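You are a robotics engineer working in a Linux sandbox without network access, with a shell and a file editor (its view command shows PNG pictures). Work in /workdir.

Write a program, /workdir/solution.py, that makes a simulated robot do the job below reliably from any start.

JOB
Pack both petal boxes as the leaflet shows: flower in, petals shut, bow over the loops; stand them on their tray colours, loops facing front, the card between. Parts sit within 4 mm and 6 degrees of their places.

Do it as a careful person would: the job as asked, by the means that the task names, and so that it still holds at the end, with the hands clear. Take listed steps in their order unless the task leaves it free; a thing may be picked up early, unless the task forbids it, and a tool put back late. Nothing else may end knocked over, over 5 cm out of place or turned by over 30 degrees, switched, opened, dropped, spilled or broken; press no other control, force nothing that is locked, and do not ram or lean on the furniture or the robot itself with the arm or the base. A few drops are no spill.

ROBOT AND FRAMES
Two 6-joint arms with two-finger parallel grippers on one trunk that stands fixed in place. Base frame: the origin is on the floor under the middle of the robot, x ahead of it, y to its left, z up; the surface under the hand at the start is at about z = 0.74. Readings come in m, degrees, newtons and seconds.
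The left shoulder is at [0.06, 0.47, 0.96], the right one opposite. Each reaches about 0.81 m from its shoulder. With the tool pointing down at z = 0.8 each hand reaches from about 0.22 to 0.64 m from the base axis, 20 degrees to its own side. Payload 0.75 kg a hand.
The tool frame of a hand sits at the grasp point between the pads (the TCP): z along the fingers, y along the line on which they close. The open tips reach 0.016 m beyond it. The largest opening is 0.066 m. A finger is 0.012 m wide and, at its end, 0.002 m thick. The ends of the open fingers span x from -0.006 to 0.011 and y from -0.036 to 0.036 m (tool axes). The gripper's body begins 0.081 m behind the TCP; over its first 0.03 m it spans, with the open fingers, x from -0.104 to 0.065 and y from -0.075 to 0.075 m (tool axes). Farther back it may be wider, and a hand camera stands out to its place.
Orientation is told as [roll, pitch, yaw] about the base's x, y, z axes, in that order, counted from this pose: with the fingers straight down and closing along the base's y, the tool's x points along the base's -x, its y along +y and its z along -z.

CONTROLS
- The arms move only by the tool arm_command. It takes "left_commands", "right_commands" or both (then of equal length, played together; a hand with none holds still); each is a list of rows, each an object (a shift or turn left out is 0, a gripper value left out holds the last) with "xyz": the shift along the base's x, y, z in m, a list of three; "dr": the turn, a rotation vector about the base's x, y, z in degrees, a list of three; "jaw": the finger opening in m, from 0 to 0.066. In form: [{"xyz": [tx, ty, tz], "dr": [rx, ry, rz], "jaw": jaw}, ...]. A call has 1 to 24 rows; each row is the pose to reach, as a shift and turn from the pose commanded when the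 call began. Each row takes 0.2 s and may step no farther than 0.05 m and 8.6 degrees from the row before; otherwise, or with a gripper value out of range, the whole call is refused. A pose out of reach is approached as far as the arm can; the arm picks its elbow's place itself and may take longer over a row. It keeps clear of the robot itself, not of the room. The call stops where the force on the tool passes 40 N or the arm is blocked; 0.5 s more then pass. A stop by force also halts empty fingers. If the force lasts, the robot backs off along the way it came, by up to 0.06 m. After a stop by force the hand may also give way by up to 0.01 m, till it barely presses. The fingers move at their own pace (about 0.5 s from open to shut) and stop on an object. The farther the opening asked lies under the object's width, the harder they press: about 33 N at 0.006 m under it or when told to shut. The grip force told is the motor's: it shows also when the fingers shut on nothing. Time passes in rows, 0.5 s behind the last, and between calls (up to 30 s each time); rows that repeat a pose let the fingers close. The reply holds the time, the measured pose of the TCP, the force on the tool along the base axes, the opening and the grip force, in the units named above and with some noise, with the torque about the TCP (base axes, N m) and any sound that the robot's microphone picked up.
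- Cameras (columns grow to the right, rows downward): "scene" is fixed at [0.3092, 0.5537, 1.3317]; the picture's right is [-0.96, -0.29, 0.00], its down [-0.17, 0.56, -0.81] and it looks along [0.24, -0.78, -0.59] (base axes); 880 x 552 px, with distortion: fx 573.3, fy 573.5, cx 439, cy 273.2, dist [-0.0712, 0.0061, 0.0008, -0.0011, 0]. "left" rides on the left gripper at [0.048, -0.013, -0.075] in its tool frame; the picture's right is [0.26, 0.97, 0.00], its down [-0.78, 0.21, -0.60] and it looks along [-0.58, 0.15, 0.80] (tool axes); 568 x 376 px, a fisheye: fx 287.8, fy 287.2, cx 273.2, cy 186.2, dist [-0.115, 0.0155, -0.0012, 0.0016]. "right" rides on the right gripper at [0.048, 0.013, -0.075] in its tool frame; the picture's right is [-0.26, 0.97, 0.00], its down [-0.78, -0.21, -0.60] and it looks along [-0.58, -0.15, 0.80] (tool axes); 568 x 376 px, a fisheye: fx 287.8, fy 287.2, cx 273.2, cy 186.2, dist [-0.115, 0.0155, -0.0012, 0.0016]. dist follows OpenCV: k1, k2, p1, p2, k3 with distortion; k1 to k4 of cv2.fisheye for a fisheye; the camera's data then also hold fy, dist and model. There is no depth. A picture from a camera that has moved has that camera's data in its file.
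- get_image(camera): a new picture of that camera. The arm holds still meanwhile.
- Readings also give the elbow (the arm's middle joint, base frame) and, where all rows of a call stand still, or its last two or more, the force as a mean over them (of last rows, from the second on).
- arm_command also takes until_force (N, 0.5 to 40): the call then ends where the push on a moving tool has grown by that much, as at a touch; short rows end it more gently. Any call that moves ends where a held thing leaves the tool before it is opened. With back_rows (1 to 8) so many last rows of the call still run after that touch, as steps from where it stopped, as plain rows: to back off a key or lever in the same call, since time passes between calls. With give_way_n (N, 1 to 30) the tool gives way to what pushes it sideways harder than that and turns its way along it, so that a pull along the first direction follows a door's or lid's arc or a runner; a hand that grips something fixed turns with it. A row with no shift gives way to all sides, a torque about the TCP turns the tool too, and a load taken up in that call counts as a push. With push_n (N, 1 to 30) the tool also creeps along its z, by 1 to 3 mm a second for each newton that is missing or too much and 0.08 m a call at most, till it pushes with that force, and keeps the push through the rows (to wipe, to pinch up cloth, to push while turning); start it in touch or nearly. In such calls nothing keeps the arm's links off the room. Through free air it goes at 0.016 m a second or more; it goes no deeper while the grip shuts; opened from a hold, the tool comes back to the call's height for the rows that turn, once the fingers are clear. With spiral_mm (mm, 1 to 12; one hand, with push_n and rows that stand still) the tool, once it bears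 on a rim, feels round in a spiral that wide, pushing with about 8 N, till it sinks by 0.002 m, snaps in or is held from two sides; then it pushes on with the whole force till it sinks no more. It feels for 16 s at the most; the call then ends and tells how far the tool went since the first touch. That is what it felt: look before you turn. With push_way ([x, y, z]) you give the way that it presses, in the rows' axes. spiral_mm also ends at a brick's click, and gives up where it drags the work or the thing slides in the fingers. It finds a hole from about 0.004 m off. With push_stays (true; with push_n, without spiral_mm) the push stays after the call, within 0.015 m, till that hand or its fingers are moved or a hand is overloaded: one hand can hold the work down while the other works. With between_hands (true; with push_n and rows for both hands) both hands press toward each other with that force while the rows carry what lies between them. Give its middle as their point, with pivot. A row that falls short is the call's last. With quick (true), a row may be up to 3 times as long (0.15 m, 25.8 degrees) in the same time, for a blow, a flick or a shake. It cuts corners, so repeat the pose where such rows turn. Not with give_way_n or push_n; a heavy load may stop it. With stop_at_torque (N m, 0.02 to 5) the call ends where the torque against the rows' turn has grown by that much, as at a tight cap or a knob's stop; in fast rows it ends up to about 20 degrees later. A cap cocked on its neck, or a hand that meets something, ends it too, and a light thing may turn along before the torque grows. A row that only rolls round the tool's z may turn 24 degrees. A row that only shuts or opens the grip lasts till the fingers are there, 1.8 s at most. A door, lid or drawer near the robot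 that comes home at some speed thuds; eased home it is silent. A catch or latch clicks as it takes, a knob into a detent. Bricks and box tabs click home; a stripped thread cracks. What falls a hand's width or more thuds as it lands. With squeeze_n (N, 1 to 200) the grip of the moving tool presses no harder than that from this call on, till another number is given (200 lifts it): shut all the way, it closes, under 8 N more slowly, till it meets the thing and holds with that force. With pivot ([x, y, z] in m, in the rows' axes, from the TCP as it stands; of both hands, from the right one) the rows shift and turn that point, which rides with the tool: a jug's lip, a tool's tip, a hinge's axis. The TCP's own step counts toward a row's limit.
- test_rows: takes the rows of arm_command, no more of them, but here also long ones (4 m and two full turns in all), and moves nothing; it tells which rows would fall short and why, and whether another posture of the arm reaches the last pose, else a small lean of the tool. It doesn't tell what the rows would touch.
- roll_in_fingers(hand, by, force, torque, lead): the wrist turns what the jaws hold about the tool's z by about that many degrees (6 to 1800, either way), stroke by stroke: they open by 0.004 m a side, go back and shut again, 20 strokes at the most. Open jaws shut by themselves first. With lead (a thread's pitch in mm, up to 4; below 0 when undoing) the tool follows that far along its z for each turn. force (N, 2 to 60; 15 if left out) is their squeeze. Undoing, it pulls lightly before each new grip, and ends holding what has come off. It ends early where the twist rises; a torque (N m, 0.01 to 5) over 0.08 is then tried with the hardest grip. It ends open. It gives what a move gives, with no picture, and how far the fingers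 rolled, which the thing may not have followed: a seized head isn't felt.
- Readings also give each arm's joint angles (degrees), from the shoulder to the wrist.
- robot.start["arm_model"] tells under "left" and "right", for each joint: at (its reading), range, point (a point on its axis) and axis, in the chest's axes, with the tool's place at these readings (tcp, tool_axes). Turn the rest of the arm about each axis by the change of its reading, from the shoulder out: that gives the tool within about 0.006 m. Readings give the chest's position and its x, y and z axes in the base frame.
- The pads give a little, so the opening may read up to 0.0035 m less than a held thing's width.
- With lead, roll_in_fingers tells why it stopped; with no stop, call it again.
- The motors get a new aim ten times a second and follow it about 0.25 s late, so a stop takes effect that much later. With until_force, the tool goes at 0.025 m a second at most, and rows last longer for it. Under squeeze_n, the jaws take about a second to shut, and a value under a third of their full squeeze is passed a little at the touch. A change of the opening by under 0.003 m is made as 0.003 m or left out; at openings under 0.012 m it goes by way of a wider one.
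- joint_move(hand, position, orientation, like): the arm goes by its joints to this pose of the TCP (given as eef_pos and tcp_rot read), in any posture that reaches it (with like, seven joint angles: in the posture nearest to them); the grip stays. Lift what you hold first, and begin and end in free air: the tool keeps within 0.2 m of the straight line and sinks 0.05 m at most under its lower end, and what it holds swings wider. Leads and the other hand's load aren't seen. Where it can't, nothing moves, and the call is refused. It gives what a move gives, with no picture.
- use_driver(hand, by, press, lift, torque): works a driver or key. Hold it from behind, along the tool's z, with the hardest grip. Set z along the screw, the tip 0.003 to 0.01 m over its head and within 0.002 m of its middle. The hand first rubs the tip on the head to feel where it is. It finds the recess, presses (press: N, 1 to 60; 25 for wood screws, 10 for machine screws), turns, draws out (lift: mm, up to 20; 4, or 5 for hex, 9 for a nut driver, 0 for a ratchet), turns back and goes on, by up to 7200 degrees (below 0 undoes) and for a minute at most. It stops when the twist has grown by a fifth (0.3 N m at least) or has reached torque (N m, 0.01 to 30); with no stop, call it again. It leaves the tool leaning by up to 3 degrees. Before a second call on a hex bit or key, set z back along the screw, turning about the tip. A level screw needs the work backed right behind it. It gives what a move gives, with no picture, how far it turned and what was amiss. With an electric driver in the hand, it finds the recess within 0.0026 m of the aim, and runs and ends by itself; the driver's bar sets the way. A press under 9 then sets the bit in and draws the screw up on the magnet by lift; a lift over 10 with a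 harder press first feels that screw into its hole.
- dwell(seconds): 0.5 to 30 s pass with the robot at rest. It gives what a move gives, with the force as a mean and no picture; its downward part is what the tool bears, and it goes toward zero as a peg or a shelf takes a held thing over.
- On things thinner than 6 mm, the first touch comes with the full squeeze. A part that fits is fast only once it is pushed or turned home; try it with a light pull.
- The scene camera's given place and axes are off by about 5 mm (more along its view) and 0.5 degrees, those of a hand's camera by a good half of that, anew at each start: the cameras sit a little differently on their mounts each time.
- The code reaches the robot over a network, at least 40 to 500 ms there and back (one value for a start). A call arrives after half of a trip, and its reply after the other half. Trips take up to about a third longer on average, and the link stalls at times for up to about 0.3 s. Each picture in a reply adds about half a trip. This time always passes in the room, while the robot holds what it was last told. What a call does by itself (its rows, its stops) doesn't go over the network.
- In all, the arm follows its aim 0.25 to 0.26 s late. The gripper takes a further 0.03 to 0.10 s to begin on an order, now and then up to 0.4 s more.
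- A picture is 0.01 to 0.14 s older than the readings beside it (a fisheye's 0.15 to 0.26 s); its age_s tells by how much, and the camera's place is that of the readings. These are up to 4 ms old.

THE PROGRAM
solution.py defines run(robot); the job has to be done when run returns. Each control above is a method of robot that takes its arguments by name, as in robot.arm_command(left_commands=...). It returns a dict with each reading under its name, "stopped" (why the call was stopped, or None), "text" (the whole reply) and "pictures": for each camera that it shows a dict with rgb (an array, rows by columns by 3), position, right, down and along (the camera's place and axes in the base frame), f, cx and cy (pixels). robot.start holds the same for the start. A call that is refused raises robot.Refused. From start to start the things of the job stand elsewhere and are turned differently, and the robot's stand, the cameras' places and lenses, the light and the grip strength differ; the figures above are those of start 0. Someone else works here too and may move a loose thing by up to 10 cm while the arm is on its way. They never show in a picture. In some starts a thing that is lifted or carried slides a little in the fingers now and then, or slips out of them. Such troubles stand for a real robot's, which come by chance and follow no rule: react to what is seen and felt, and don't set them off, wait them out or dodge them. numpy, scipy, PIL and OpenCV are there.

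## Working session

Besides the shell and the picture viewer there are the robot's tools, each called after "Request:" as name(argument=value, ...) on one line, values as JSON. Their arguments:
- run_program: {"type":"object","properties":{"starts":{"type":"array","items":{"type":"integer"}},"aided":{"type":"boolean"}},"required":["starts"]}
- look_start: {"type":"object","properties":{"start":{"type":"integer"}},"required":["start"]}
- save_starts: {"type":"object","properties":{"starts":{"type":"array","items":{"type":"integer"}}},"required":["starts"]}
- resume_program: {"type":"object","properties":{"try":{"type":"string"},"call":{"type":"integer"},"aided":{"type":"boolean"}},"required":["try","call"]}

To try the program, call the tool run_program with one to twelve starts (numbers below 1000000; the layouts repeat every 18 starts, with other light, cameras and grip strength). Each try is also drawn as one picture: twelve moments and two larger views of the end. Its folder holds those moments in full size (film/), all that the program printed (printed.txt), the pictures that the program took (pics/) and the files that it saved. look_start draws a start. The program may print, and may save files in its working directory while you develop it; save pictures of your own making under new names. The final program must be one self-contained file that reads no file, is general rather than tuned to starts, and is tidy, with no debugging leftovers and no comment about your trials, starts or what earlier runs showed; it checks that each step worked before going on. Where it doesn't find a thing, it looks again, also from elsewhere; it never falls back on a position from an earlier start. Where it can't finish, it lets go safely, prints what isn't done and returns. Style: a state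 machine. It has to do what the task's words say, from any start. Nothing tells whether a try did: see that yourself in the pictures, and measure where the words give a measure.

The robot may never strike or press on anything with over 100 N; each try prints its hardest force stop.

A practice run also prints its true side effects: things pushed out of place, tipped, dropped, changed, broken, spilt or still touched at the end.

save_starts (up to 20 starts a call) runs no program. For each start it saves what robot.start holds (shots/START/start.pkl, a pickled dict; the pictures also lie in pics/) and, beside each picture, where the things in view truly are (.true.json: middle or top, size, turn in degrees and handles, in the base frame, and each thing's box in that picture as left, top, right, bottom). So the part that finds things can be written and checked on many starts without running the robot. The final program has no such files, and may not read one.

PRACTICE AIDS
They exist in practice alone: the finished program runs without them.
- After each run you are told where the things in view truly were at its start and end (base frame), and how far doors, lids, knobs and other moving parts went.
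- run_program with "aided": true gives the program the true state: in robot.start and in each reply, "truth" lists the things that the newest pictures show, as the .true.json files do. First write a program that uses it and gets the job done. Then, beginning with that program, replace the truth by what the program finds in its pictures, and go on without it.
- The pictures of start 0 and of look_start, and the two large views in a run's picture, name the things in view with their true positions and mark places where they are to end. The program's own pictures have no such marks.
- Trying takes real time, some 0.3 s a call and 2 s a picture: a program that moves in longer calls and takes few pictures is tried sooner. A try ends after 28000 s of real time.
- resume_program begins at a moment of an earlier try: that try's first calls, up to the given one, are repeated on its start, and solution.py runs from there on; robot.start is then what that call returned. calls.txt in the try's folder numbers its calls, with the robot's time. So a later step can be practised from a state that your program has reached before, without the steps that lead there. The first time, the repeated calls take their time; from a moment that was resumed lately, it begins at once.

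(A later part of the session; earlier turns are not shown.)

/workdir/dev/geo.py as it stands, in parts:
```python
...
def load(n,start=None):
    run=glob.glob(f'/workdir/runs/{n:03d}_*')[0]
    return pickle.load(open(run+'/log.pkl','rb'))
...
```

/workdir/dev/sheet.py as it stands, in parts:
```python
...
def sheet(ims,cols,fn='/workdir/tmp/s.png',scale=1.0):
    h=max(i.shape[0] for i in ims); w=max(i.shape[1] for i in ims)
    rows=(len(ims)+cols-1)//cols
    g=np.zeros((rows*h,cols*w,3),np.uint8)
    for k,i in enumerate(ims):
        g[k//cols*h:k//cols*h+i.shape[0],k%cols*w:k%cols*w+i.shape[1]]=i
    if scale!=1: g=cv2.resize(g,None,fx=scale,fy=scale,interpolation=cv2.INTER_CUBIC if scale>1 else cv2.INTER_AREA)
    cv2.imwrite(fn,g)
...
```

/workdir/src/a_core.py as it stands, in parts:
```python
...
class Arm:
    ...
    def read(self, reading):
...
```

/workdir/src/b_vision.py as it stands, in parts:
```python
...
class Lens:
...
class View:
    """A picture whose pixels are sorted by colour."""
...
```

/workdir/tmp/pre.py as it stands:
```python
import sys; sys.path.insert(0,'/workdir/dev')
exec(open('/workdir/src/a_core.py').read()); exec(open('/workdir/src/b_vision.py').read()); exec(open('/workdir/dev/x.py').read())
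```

```bash
cd /workdir && cat dev/e25.py && cat dev/e23.py
```

```text
def main(x):
    A=x.arms
    for h in SIDE: x.mount(x.view(h,x.robot.start['pictures'][h]))
    for h,s in SIDE.items(): x.jump(h,[.25,-.42*s,1.05],pointing(0,0))
    x.view('scene')
    for h,s in SIDE.items():
        for p,R in (([.26,-.25*s,1.03],pointing(0,-8)),([.39,-.22*s,1.02],pointing(10*s,0)),([.53,-.25*s,1.02],pointing(0,8))):
            transit(x,h,*at_tip(p,R)); x.view(h)
        transit(x,h,[.25,-.42*s,1.05],pointing(0,0))
    def close(c,d,hds,tilts=(0,10,20,30,40)):
        c=np.array(c)
        for t in tilts:
            for h in sorted(SIDE,key=lambda h:np.linalg.norm(c-shoulder(h))):
                for hd in hds:
                    b=heading(c-shoulder(h)); R=pointing(b,t,0 if hd is None else wrap(b-hd)); p,R=at_tip(c-R[:,2]*d,R)
                    if any(within_limits(q) for q in postures(h,p,R)[:1]):
                        o=OTHER[h]
                        if abs(A[o].pose[0][1])<.4: transit(x,o,A[o].pose[0]*[1,1,0]+[0,0,.95],A[o].pose[1]); transit(x,o,[.25,-.42*SIDE[o],1.05],pointing(0,0))
                        if A[h].pose[0][2]<.9: transit(x,h,A[h].pose[0]*[1,1,0]+[0,0,.92],A[h].pose[1])
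                        transit(x,h,p*[1,1,0]+[0,0,max(p[2],.92)],R,flip=0); go(x,h,p,R); x.view(h); return
    C=lambda n:TRUTH[n]['centre']
    t=ttray(); cy=TRUTH['greeting card']['yaw']
    for n in('yellow wax rose','purple wax peony'): close(C(n),.07,[None])
    close(C('greeting card'),.09,[cy+90]); close(C('greeting card'),.07,[cy+180,cy])
    close(pocket(t,'pink'),.1,[None]); close(np.r_[t[:2],.758],.07,[None]); close(pocket(t,'green'),.1,[None])
def main(x):
    undump(x,'/workdir/runs/016_start9/d3.pkl'); A=x.arms; col='green'; L,Rt='left','right'
    v=x.w['green box']; x.w.put('green box',np.r_[v[:3],.749,tbox(col)[4:]],[.003,.003,1,1e-3,3,3,3,3]); x.boxes(x.view(L),('green',))
    o,Z=bframe(x.w['green box']); yaw=x.w['green box'][2]
    RR=pointing(yaw-82,72,0)
    transit(x,Rt,*at_tip(o+UP*.1-RR[:,2]*.12,RR)); x.boxes(x.view(Rt),('green',))
    go(x,Rt,*at_tip(o+UP*.04-RR[:,2]*.09,RR)); x.boxes(x.view(Rt),('green',))
    RL=bestR(x,L,o+UP*.05,[pointing(yaw,0,r) for r in(0,180)])
    go(x,L,*at_tip(o+UP*.11,RL)); x.boxes(x.view(L),('green',)); o,Z=bframe(x.w['green box'])
    def rep(tag): x.view(Rt); st(col,tag+' wL %.4f wR %.4f'%(A[L].width,A[Rt].width))
    go(x,L,*at_tip(o+UP*.052,RL),step=.012); go(x,L,*at_tip(o+UP*.050,RL),jaw=.055,squeeze_n=5)
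    A.move(L,*[(*at_tip(o+UP*z,RL),min(.066,2*petal_r(z,9)+.003)) for z in (.046,.042,.038,.034,.03,.026,.022)],free=False); rep('slid')
    A.jaw(L,0,squeeze_n=6); rep('pinch'); dump(x,'d9.pkl')
    go(x,L,*at_tip(o+UP*.05,RL),step=.005,free=False); rep('lifted')
    go(x,L,*at_tip(o+UP*.019,RL),step=.004,free=False); rep('lowered')
    o[2]=.746
    go(x,Rt,*at_tip(o+UP*.044+Z[:,1]*.008,RR),step=.012); rep('R in'); go(x,Rt,*at_tip(o+UP*.039+Z[:,1]*.008,RR),step=.012)
    A.jaw(Rt,.044,5,squeeze_n=5); rep('R shut'); A.jaw(Rt,.044,15); rep('wait')
    A.jaw(L,.066,4); go(x,L,*at_tip(o+UP*.13,RL),step=.015); rep('L up')
    go(x,Rt,*at_tip(o+UP*.07+Z[:,1]*.008,RR),step=.005,free=False); rep('R lift'); x.view(L)
```

View /workdir/start0/pics/000_scene.png

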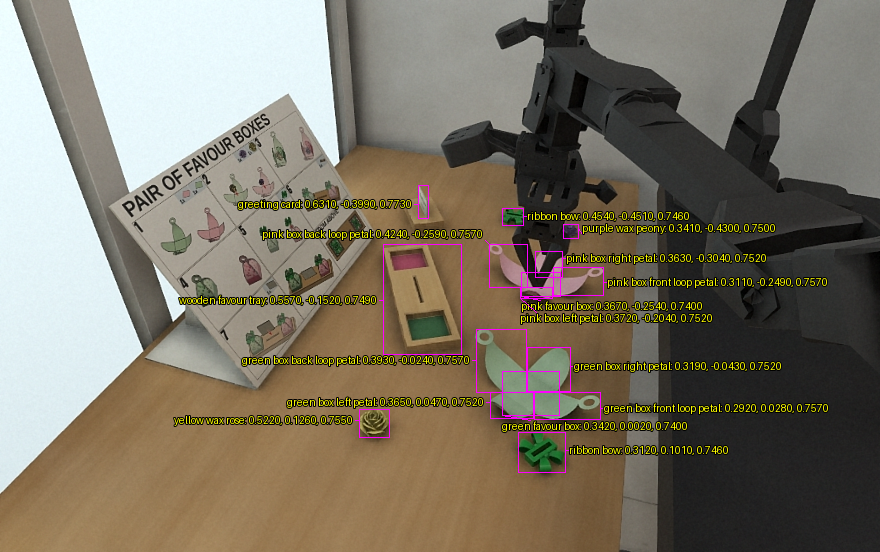

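```bash
cd /workdir && cat dev/e15.py dev/e16.py dev/e17.py dev/e19.py dev/e20.py
```

```text
def main(x):
    A=x.arms; col='green'; calib(x,col); h='left'; dump(x,'d0.pkl')
    v=x.w['green box']; o,Z=bframe(v); target=np.array([.33,.05,TABLE])
    k=max((1,3),key=lambda k:-(Z@Rz(90*k))[0,0]); out=v[2]+90*k          # the petal nearer the robot
    spin=wrap(180-out)
    R=max((pointing(out+180,15,r) for r in(90,-90)),key=lambda R:-abs(postures(h,*at_tip(o+Rz(out)@ppoint(8.5,44,72),R))[0][5]))
    tip=o+Rz(out)@ppoint(8.5,44,72)
    transit(x,h,*at_tip(tip-R[:,2]*.09,R)); x.boxes(x.view(h),('green',))
    o,Z=bframe(x.w['green box']); tip=o+Rz(out)@ppoint(9.5,44,72)
    go(x,h,*at_tip(tip-R[:,2]*.025,R),jaw=.02); print('err',err(x,h,at_tip(tip-R[:,2]*.025,R)))
    go(x,h,*at_tip(tip,R),step=.008); print('err',err(x,h,at_tip(tip,R))); st(col,'down')
    A.jaw(h,0,squeeze_n=10); st(col,'pinched %.4f'%A[h].width); x.view(h); x.view('scene')
    go(x,h,*at_tip(tip+UP*.04,R),step=.01); st(col,'lifted'); x.view(h); x.view('scene')
    R2=Rz(spin)@R; tip2=target+Rz(spin)@(tip-o)
    go(x,h,*at_tip(tip2+UP*.04,R2),step=.02); st(col,'carried')
    go(x,h,*at_tip(tip2,R2),step=.01); st(col,'set')
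    A.jaw(h,.02); st(col,'open'); go(x,h,*at_tip(tip2-R2[:,2]*.09,R2),jaw=None); st(col,'away')
    x.w.put('green box',np.r_[target[:2],v[2]+spin,TABLE,[72]*4],[.005,.005,4,1e-4,5,5,5,5]); A.jaw(h,OPEN); x.boxes(x.view(h),('green',),(20,14,10,6,4,3,3)); print(x.w['green box'],tbox(col))
    # rose
    c=np.array(TRUTH['yellow wax rose']['centre']); R=pointing(-40,0); c[2]=TABLE+.007
    transit(x,h,*at_tip(c+UP*.1,R)); go(x,h,*at_tip(c,R),step=.015); A.jaw(h,0,squeeze_n=6); print('rose',A[h].width)
    o,Z=bframe(x.w['green box']); go(x,h,*at_tip(c+UP*.1,R)); go(x,h,*at_tip(o+UP*.1,R)); go(x,h,*at_tip(o+UP*.009,R),step=.015); A.jaw(h,.046)
    go(x,h,*at_tip(o+UP*.12,R)); A.jaw(h,OPEN); st(col,'rose in'); print(TRUTH['yellow wax rose']['centre']); x.view(h); dump(x,'d1.pkl')
def main(x):
    undump(x,'/workdir/runs/015_start9/d0.pkl'); A=x.arms; col='green'; h='left'
    x.w.put('tray',ttray(),[.004,.004,1.5]); P=pocket(ttray(),col)
    for R in (pointing(-40,10),pointing(0,20)):
        transit(x,h,look_pose(h,P,R,.2),R); v=x.view(h); x.fit(v,tray_parts(x,v)+[('green box',box_shape,by_colour('green'))],(20,14,10,6,4,3,3))
    print('tray',x.w['tray']-ttray())
    v=x.w['green box']; o,Z=bframe(v); t=x.w['tray']; target=pocket(t,col)+UP*TRAY_TOP
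    k=max((1,3),key=lambda k:-(Z@Rz(90*k))[0,0]); out=v[2]+90*k
    spin=wrap(t[2]-90-out,180)
    tip=o+Rz(out)@ppoint(8.5,44,72); R=bestR(x,h,tip,[pointing(out+180,15,r) for r in(90,-90)])
    transit(x,h,*at_tip(tip-R[:,2]*.09,R)); x.boxes(x.view(h),('green',))
    o,Z=bframe(x.w['green box']); tip=o+Rz(out)@ppoint(9.5,44,72)
    go(x,h,*at_tip(tip-R[:,2]*.025,R),jaw=.02); go(x,h,*at_tip(tip,R),step=.008)
    A.jaw(h,0,squeeze_n=10); go(x,h,*at_tip(tip+UP*.06,R),step=.01)
    R2=Rz(spin)@R; tip2=target+Rz(spin)@(tip-o)
    go(x,h,*at_tip(tip2+UP*.04,R2),step=.02); st(col,'carried'); x.view(h)
    go(x,h,*at_tip(tip2,R2),step=.01); st(col,'set')
    A.jaw(h,.02); go(x,h,*at_tip(tip2-R2[:,2]*.09,R2)); A.jaw(h,OPEN); vv=x.view(h); st(col,'away'); print('true pocket',P,ttray())
    x.w.put('green box',np.r_[target[:2],v[2]+spin,TABLE+.017,[72]*4],[.005,.005,4,1e-3,5,5,5,5]); x.boxes(vv,('green',),(20,14,10,6,4,3,3)); print(x.w['green box'][:4]*[1e3,1e3,1,1e3],target*1e3)
    c=np.array(TRUTH['yellow wax rose']['centre']); R=pointing(-40,0); c[2]=TABLE+.007
    transit(x,h,*at_tip(c+UP*.1,R)); go(x,h,*at_tip(c,R),step=.015); A.jaw(h,0,squeeze_n=6); print('rose',A[h].width)
    o,Z=bframe(x.w['green box']); go(x,h,*at_tip(c+UP*.12,R)); R=pointing(-35,5); go(x,h,*at_tip(o+UP*.1,R)); go(x,h,*at_tip(o+UP*.009,R),step=.015); A.jaw(h,.046)
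    go(x,h,*at_tip(o+UP*.07,R)); x.view(h); st(col,'rose in'); print(TRUTH['yellow wax rose']['centre']); dump(x,'d2.pkl')
    R=pointing(10,4); go(x,h,*at_tip(o+UP*.04,R),jaw=0.0)
    for d in (.031,.028,.026,.024,.022,.020):
        go(x,h,*at_tip(o+UP*d,R),step=.003,free=False); x.view(h); st(col,'push %.3f at %.4f F %s'%(d,(A[h].pose[0]+A[h].pose[1]@TIP-o)[2],A[h].force))
    go(x,h,*at_tip(o+UP*.11,R),step=.01); A.jaw(h,OPEN); x.view(h); x.view('scene'); st(col,'out'); dump(x,'d3.pkl')
def main(x):
    undump(x,'/workdir/runs/016_start9/d3.pkl'); A=x.arms; col='green'; L,Rt='left','right'
    v=x.w['green box']; x.w.put('green box',np.r_[v[:3],.749,tbox(col)[4:]],[.003,.003,1,1e-3,3,3,3,3]); x.boxes(x.view(L),('green',))
    o,Z=bframe(x.w['green box']); yaw=x.w['green box'][2]
    RR=pointing(yaw-80,70,0)
    transit(x,Rt,*at_tip(o+UP*.1-RR[:,2]*.1,RR)); x.boxes(x.view(Rt),('green',))
    go(x,Rt,*at_tip(o+UP*.05-RR[:,2]*.07,RR)); x.boxes(x.view(Rt),('green',))
    RL=bestR(x,L,o+UP*.05,[pointing(yaw,0,r) for r in(0,180)])
    go(x,L,*at_tip(o+UP*.11,RL)); x.boxes(x.view(L),('green',)); o,Z=bframe(x.w['green box'])
    go(x,L,*at_tip(o+UP*.053,RL),step=.012)
    o[2]=.746
    go(x,L,*at_tip(o+UP*.052,RL),jaw=.05,squeeze_n=4);go(x,L,*at_tip(o+UP*.047,RL)); A.jaw(L,.032,3); x.view(Rt); st(col,'L shut %.4f'%A[L].width)
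    go(x,Rt,*at_tip(o+UP*.049+RR[:,2]*.006,RR),step=.012); x.view(Rt); st(col,'R in')
    A.jaw(Rt,.027,5,squeeze_n=4); x.view(Rt); x.view(L); x.view('scene'); st(col,'R shut %.4f'%A[Rt].width); dump(x,'d4.pkl')
    A.jaw(L,.066,4); x.view(Rt); st(col,'L open')
    go(x,L,*at_tip(o+UP*.12,RL),step=.015); x.view(L); st(col,'L up'); dump(x,'d5.pkl')
def main(x):
    undump(x,'/workdir/runs/018_start9/d5.pkl'); A=x.arms; col='green'; L,Rt='left','right'
    x.w.put('green box',tbox(col)+[0,.003,0,0,0,0,0,0],[.003,.003,1,1e-3,1,3,1,3]); x.boxes(x.view(L),('green',))
    o,Z=bframe(x.w['green box']); yaw=x.w['green box'][2]; print(x.w['green box'])
    RR=pointing(yaw-82,72,0); A.jaw(Rt,.066)
    go(x,Rt,*at_tip(o+UP*.039-Z[:,1]*-.010,RR),step=.008); A.jaw(Rt,.044,5,squeeze_n=4); x.view(L); st(col,'R low %.4f'%A[Rt].width)
    b=tbow([.438,.282]); x.w.put('bow',b[:4],[.004,.004,2,1e-4]); c=np.r_[b[:2],TABLE]
    RL=pointing(b[2]-180,0,0)
    for R,d in ((pointing(-50,0),.16),(pointing(-70,30),.125)):
        transit(x,L,look_pose(L,c,R,d),R); x.fit(x.view(L),[('bow',bow_shape,by_colour('bow'))],(20,14,10,6,4,3,3))
    go(x,L,*at_tip(c+UP*.04,RL)); x.fit(x.view(L),[('bow',bow_shape,by_colour('bow'))]); b=x.w['bow']; print(b); c=np.r_[b[:2],TABLE]
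    RL=pointing(b[2]-180,0,0)
    go(x,L,*at_tip(c+UP*.003,RL),step=.01,settle=True); x.view(L); A.jaw(L,0,squeeze_n=8); print('bow w',A[L].width); x.fit(x.view(L),[('bow',bow_shape,by_colour('bow'))]); b=x.w['bow']; print(b,tbow(b))
    held=A[L].pose[1].T@(np.array([b[0],b[1],b[3]])-A[L].pose[0]); print('held',held*1e3)
    go(x,L,*at_tip(c+UP*.06,RL),step=.02); x.view(L); print(tbow(b)); go(x,L,*at_tip(c+UP*.13,RL))
    R2=Rz(wrap(yaw-b[2],180))@RL; print(postures(L,o+UP*.1-R2@held,R2))
    transit(x,L,o+UP*.12-R2@held,R2); x.boxes(x.view(L),('green',)); o,Z=bframe(x.w['green box'])
    go(x,L,o+UP*.093-R2@held,R2,settle=True); x.boxes(x.view(L),('green',)); x.view(Rt); x.view('scene'); st(col,'above'); print(x.w['green box'][:4]*[1e3,1e3,1,1e3],tbow(o)*[1e3,1e3,1,1e3,1],(A[L].pose[0]+A[L].pose[1]@held)*1e3)
    dump(x,'d6.pkl'); pickle.dump((held,R2),open('h.pkl','wb'))
def main(x):
    undump(x,'/workdir/runs/019_start9/d6.pkl'); A=x.arms; col='green'; L,Rt='left','right'
    held,R2=pickle.load(open('/workdir/runs/019_start9/h.pkl','rb'))
    o,Z=bframe(x.w['green box']); o=o+[-.001,-.003,0]
    def rep(tag): x.view(Rt); st(col,tag); print('    bow',(tbow(o)-np.r_[tbox(col)[:4],0])*[1e3,1e3,1,1e3,1],'F',A[L].force,'z %.1f'%((A[L].pose[0]+A[L].pose[1]@held-o)[2]*1e3))
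    for z in (.088,.075,.066,.060,.056,.052):
        go(x,L,o+UP*z-R2@held,R2,step=.004,free=False); rep('z %.3f'%z)
    x.view(L); dump(x,'d7.pkl')
    A.jaw(L,.066,3); rep('L open'); go(x,L,o+UP*.12-R2@held,R2); A.jaw(Rt,.066,3); rep('R open'); x.view(L); dump(x,'d8.pkl')
```

```bash
cd /workdir && python3 dev/sheet.py 25:6 "range(13)" 3 0.9 && cat tmp/lay.py | head -50
```

```text
10
import json,glob,pickle
exec(open('src/a_core.py').read()+open('src/b_vision.py').read())
import sys; sys.path[:0]=['dev']; from sheet import sheet
LAY={}
ims=[]
for s in range(18):
    T={}; bows=[]
    for f in glob.glob(f'shots/{s}/pics/*.true.json'):
        d=json.load(open(f))
        for t in (d if isinstance(d,list) else d.get('things',d)):
            if t['name']=='ribbon bow':
                if all(np.linalg.norm(np.subtract(b['centre'],t['centre']))>.01 for b in bows): bows.append(t)
            else: T[t['name']]=t
    for i,b in enumerate(bows): T['bow%d'%i]=b
    LAY[s]=T
    im=np.full((230,380,3),235,np.uint8); f=lambda P:np.int32(np.stack([190-P[...,1]*360,270-P[...,0]*360],-1)*8)
    def dr(q,c):
        for x in f(q): cv2.fillConvexPoly(im,x,c,16,3)
    cv2.line(im,(0,int(270-.2*360)),(380,int(270-.2*360)),(0,0,0),1); cv2.circle(im,(190,int(270-.36*360)),2,(0,0,255),-1)
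    for n,t in T.items():
        c=np.array(t['centre'])
        if 'favour box' in n: dr(box_shape(np.r_[c[:2],t['yaw'],c[2],[72]*4])[0],(140,200,140) if 'green' in n else (200,160,240))
        elif 'bow' in n: dr(bow_shape(np.r_[c[:2],t['yaw'],c[2]])[0],(0,120,0))
        elif 'wax' in n: cv2.circle(im,tuple(f(c)//8),7,(0,200,220) if 'rose' in n else (160,0,100),-1)
        elif 'tray' in n:
            dr((rectangle(.1325,.041,0,1)[None,:4])@Rz(t['yaw']).T+c,(120,170,210))
            for k,col in((-1,(0,120,0)),(1,(120,0,200))): dr((rectangle(.03,.03,0,1)[None,:4]+[k*.09,0,0])@Rz(t['yaw']).T+c,col)
        elif 'card' in n: dr((rectangle(.05,.022,0,1)[None,:4])@Rz(t['yaw']).T+c,(120,170,210)); dr((rectangle(.035,.002,0,1)[None,:4])@Rz(t['yaw']).T+c,(0,0,0))
    cv2.putText(im,str(s),(4,18),0,.6,(0,0,0),2); cv2.rectangle(im,(0,0),(379,229),(0,0,0),1); ims.append(im)
sheet(ims,4); pickle.dump(LAY,open('tmp/lay.pkl','wb'))
```

View /workdir/tmp/s.png

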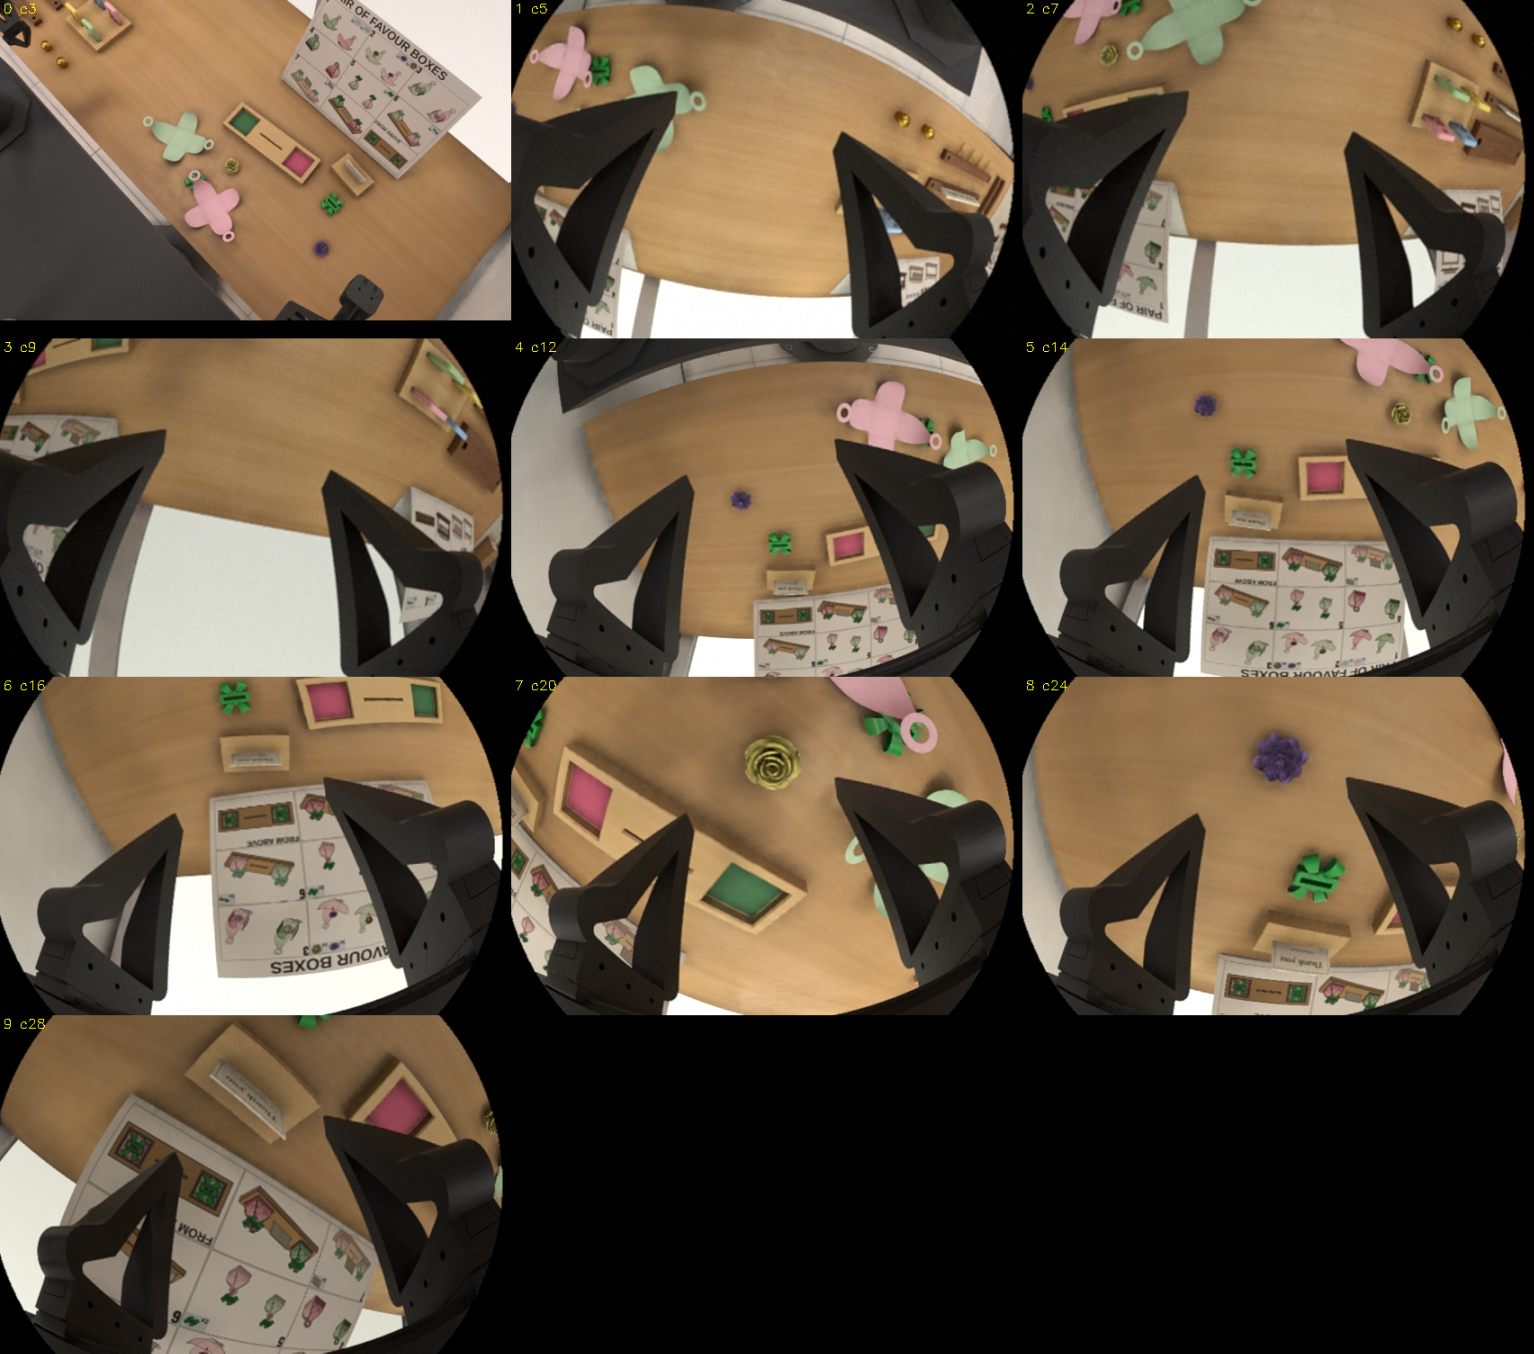

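```bash
cd /workdir && cat > tmp/v1.py <<'E'
import sys,pickle,cv2,numpy as np; sys.path.insert(0,'dev')
from sheet import *
ims=[]
for s in (10,11,16):
    L=[e for e in pickle.load(open(f'runs/025_start{s}/log.pkl','rb')) if e[0]=='pic']
    print(s,len(L),[e[1] for e in L], np.round(L[0][3]['position'],2))
    for i in (0,9,len(L)-1):
        im=np.ascontiguousarray(L[i][3]['rgb'][:,:,::-1])
        if i==0: im=cv2.resize(im,(568,356),interpolation=cv2.INTER_AREA)
        ims.append(im)
sheet(ims,3,scale=.9)
for s in range(18):
    d=pickle.load(open(f'shots/{s}/start.pkl','rb')); p=d['pictures']['scene']; print(s,np.round(p['position'],2),np.round(p['along'],2),round(p['f']))
E
python3 tmp/v1.py
```

```text
10 11 ['scene', 'left', 'left', 'left', 'right', 'right', 'right', 'left', 'right', 'right', 'right'] [0.24 0.45 1.64]
11 12 ['scene', 'left', 'left', 'left', 'right', 'right', 'right', 'left', 'right', 'right', 'right', 'left'] [0.16 0.69 1.39]
16 12 ['scene', 'left', 'left', 'left', 'right', 'right', 'right', 'left', 'right', 'right', 'right', 'right'] [0.03 0.4  1.63]
0 [0.31 0.55 1.33] [ 0.24 -0.78 -0.59] 573
1 [0.01 0.17 2.11] [ 0.2  -0.23 -0.95] 696
2 [-0.05  0.48  1.52] [ 0.41 -0.54 -0.73] 663
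3 [0.16 0.02 1.8 ] [ 0.2  -0.12 -0.97] 585
4 [-0.   -0.07  2.05] [ 0.32  0.02 -0.95] 696
5 [0.16 0.03 1.69] [ 0.21 -0.14 -0.97] 540
6 [ 0.25 -0.29  1.74] [ 0.21  0.21 -0.95] 696
7 [-0.43  0.59  1.61] [ 0.61 -0.51 -0.6 ] 696
8 [-0.27  0.74  1.73] [ 0.44 -0.6  -0.67] 696
9 [0.19 0.58 1.48] [ 0.15 -0.66 -0.73] 586
10 [0.24 0.45 1.64] [ 0.2  -0.49 -0.85] 481
11 [0.16 0.69 1.39] [ 0.31 -0.71 -0.63] 613
12 [0.19 0.76 1.44] [ 0.16 -0.72 -0.68] 560
13 [-0.77  1.07  2.28] [ 0.51 -0.53 -0.67] 696
14 [-0.4   1.49  2.11] [ 0.36 -0.73 -0.59] 696
15 [0.4  0.58 1.48] [ 0.12 -0.68 -0.72] 663
16 [0.03 0.4  1.63] [ 0.35 -0.48 -0.8 ] 696
17 [-0.06  0.6   1.92] [ 0.28 -0.46 -0.84] 696
```

View /workdir/tmp/s.png

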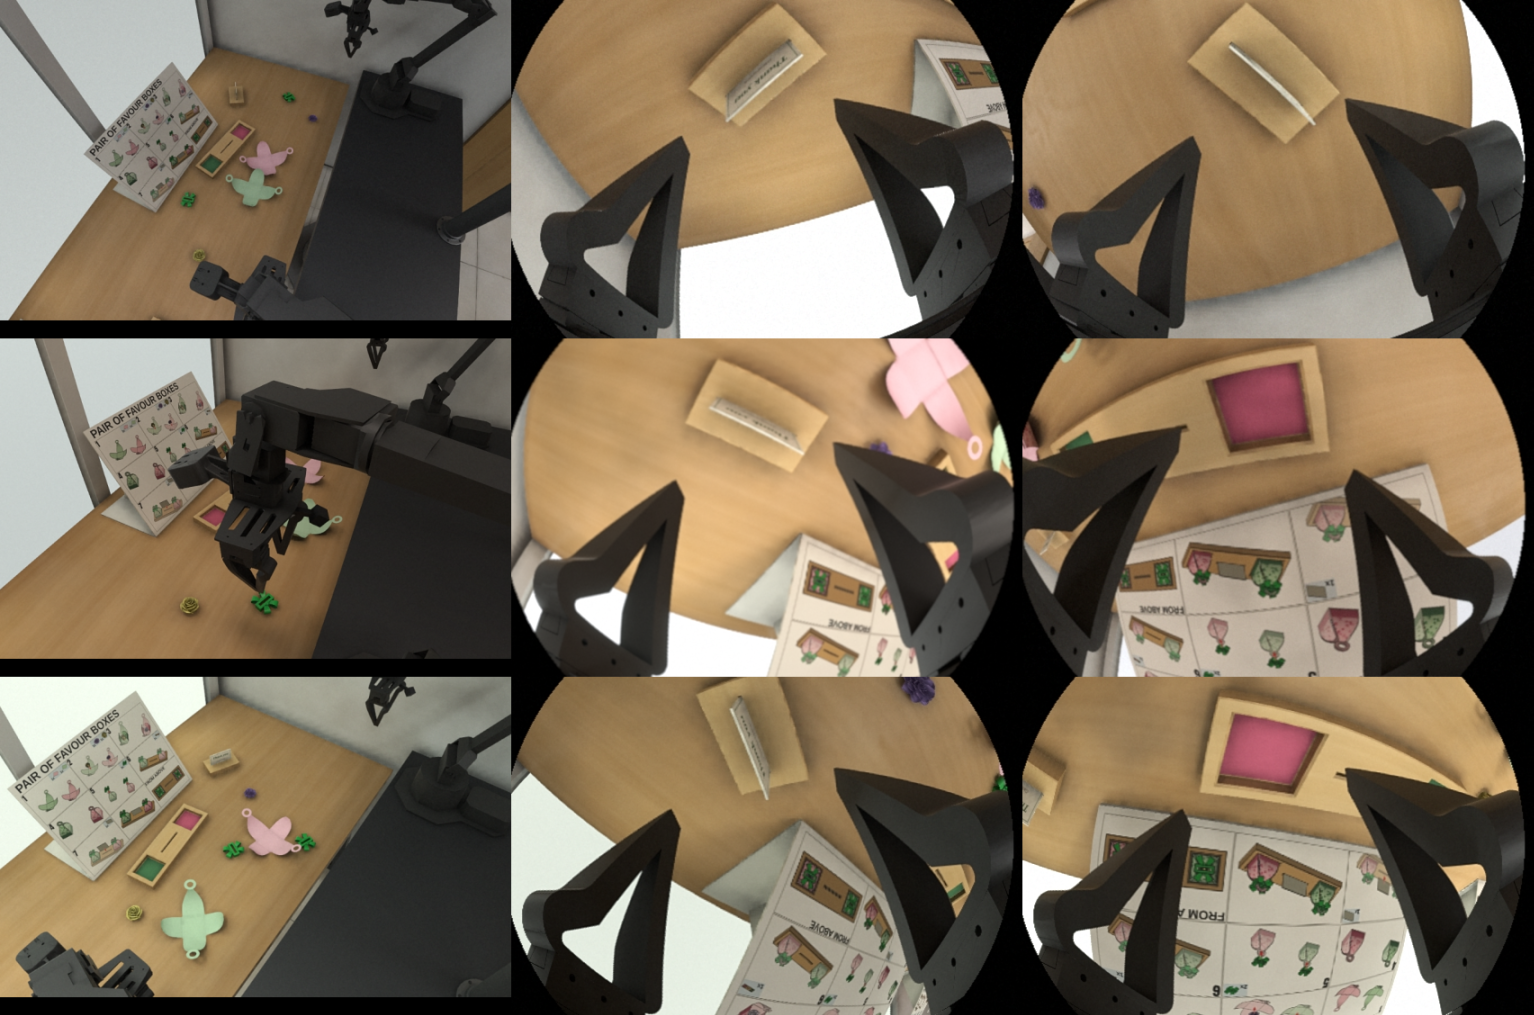

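```bash
cd /workdir
cat > tmp/v2.py <<'E'
exec(open('/workdir/tmp/pre.py').read())
from sheet import *
PAL=np.array([(90,140,190),(150,230,150),(200,170,250),(40,110,20),(110,30,200),(160,30,110),(0,220,230),(0,200,0),(220,220,220)],np.uint8)
def load(s): return [e for e in pickle.load(open(f'/workdir/runs/025_start{s}/log.pkl','rb')) if e[0]=='pic']
ims=[]
for s,i,c in ((6,7,(290,95)),(10,7,(290,95)),(16,7,(290,95)),(6,8,(285,95)),(10,8,(285,95)),(11,8,(285,95)),(6,7,(265,235)),(16,11,(290,70)),(6,9,(270,85)),(10,9,(280,85)),(10,10,(280,85)),(16,9,(260,75))):
    e=load(s)[i]; v=View(e[1],e[3],Lens(e[3]))
    k=PAL[v.kind]; k[v.dark]=0
    x0,y0=c[0]-65,max(c[1]-65,0)
    ims.append(np.hstack([e[3]['rgb'][y0:y0+130,x0:x0+130,::-1],k[y0:y0+130,x0:x0+130]]))
sheet(ims,3,scale=1.9)
E
python3 tmp/v2.py
```

```text
(no output)
```

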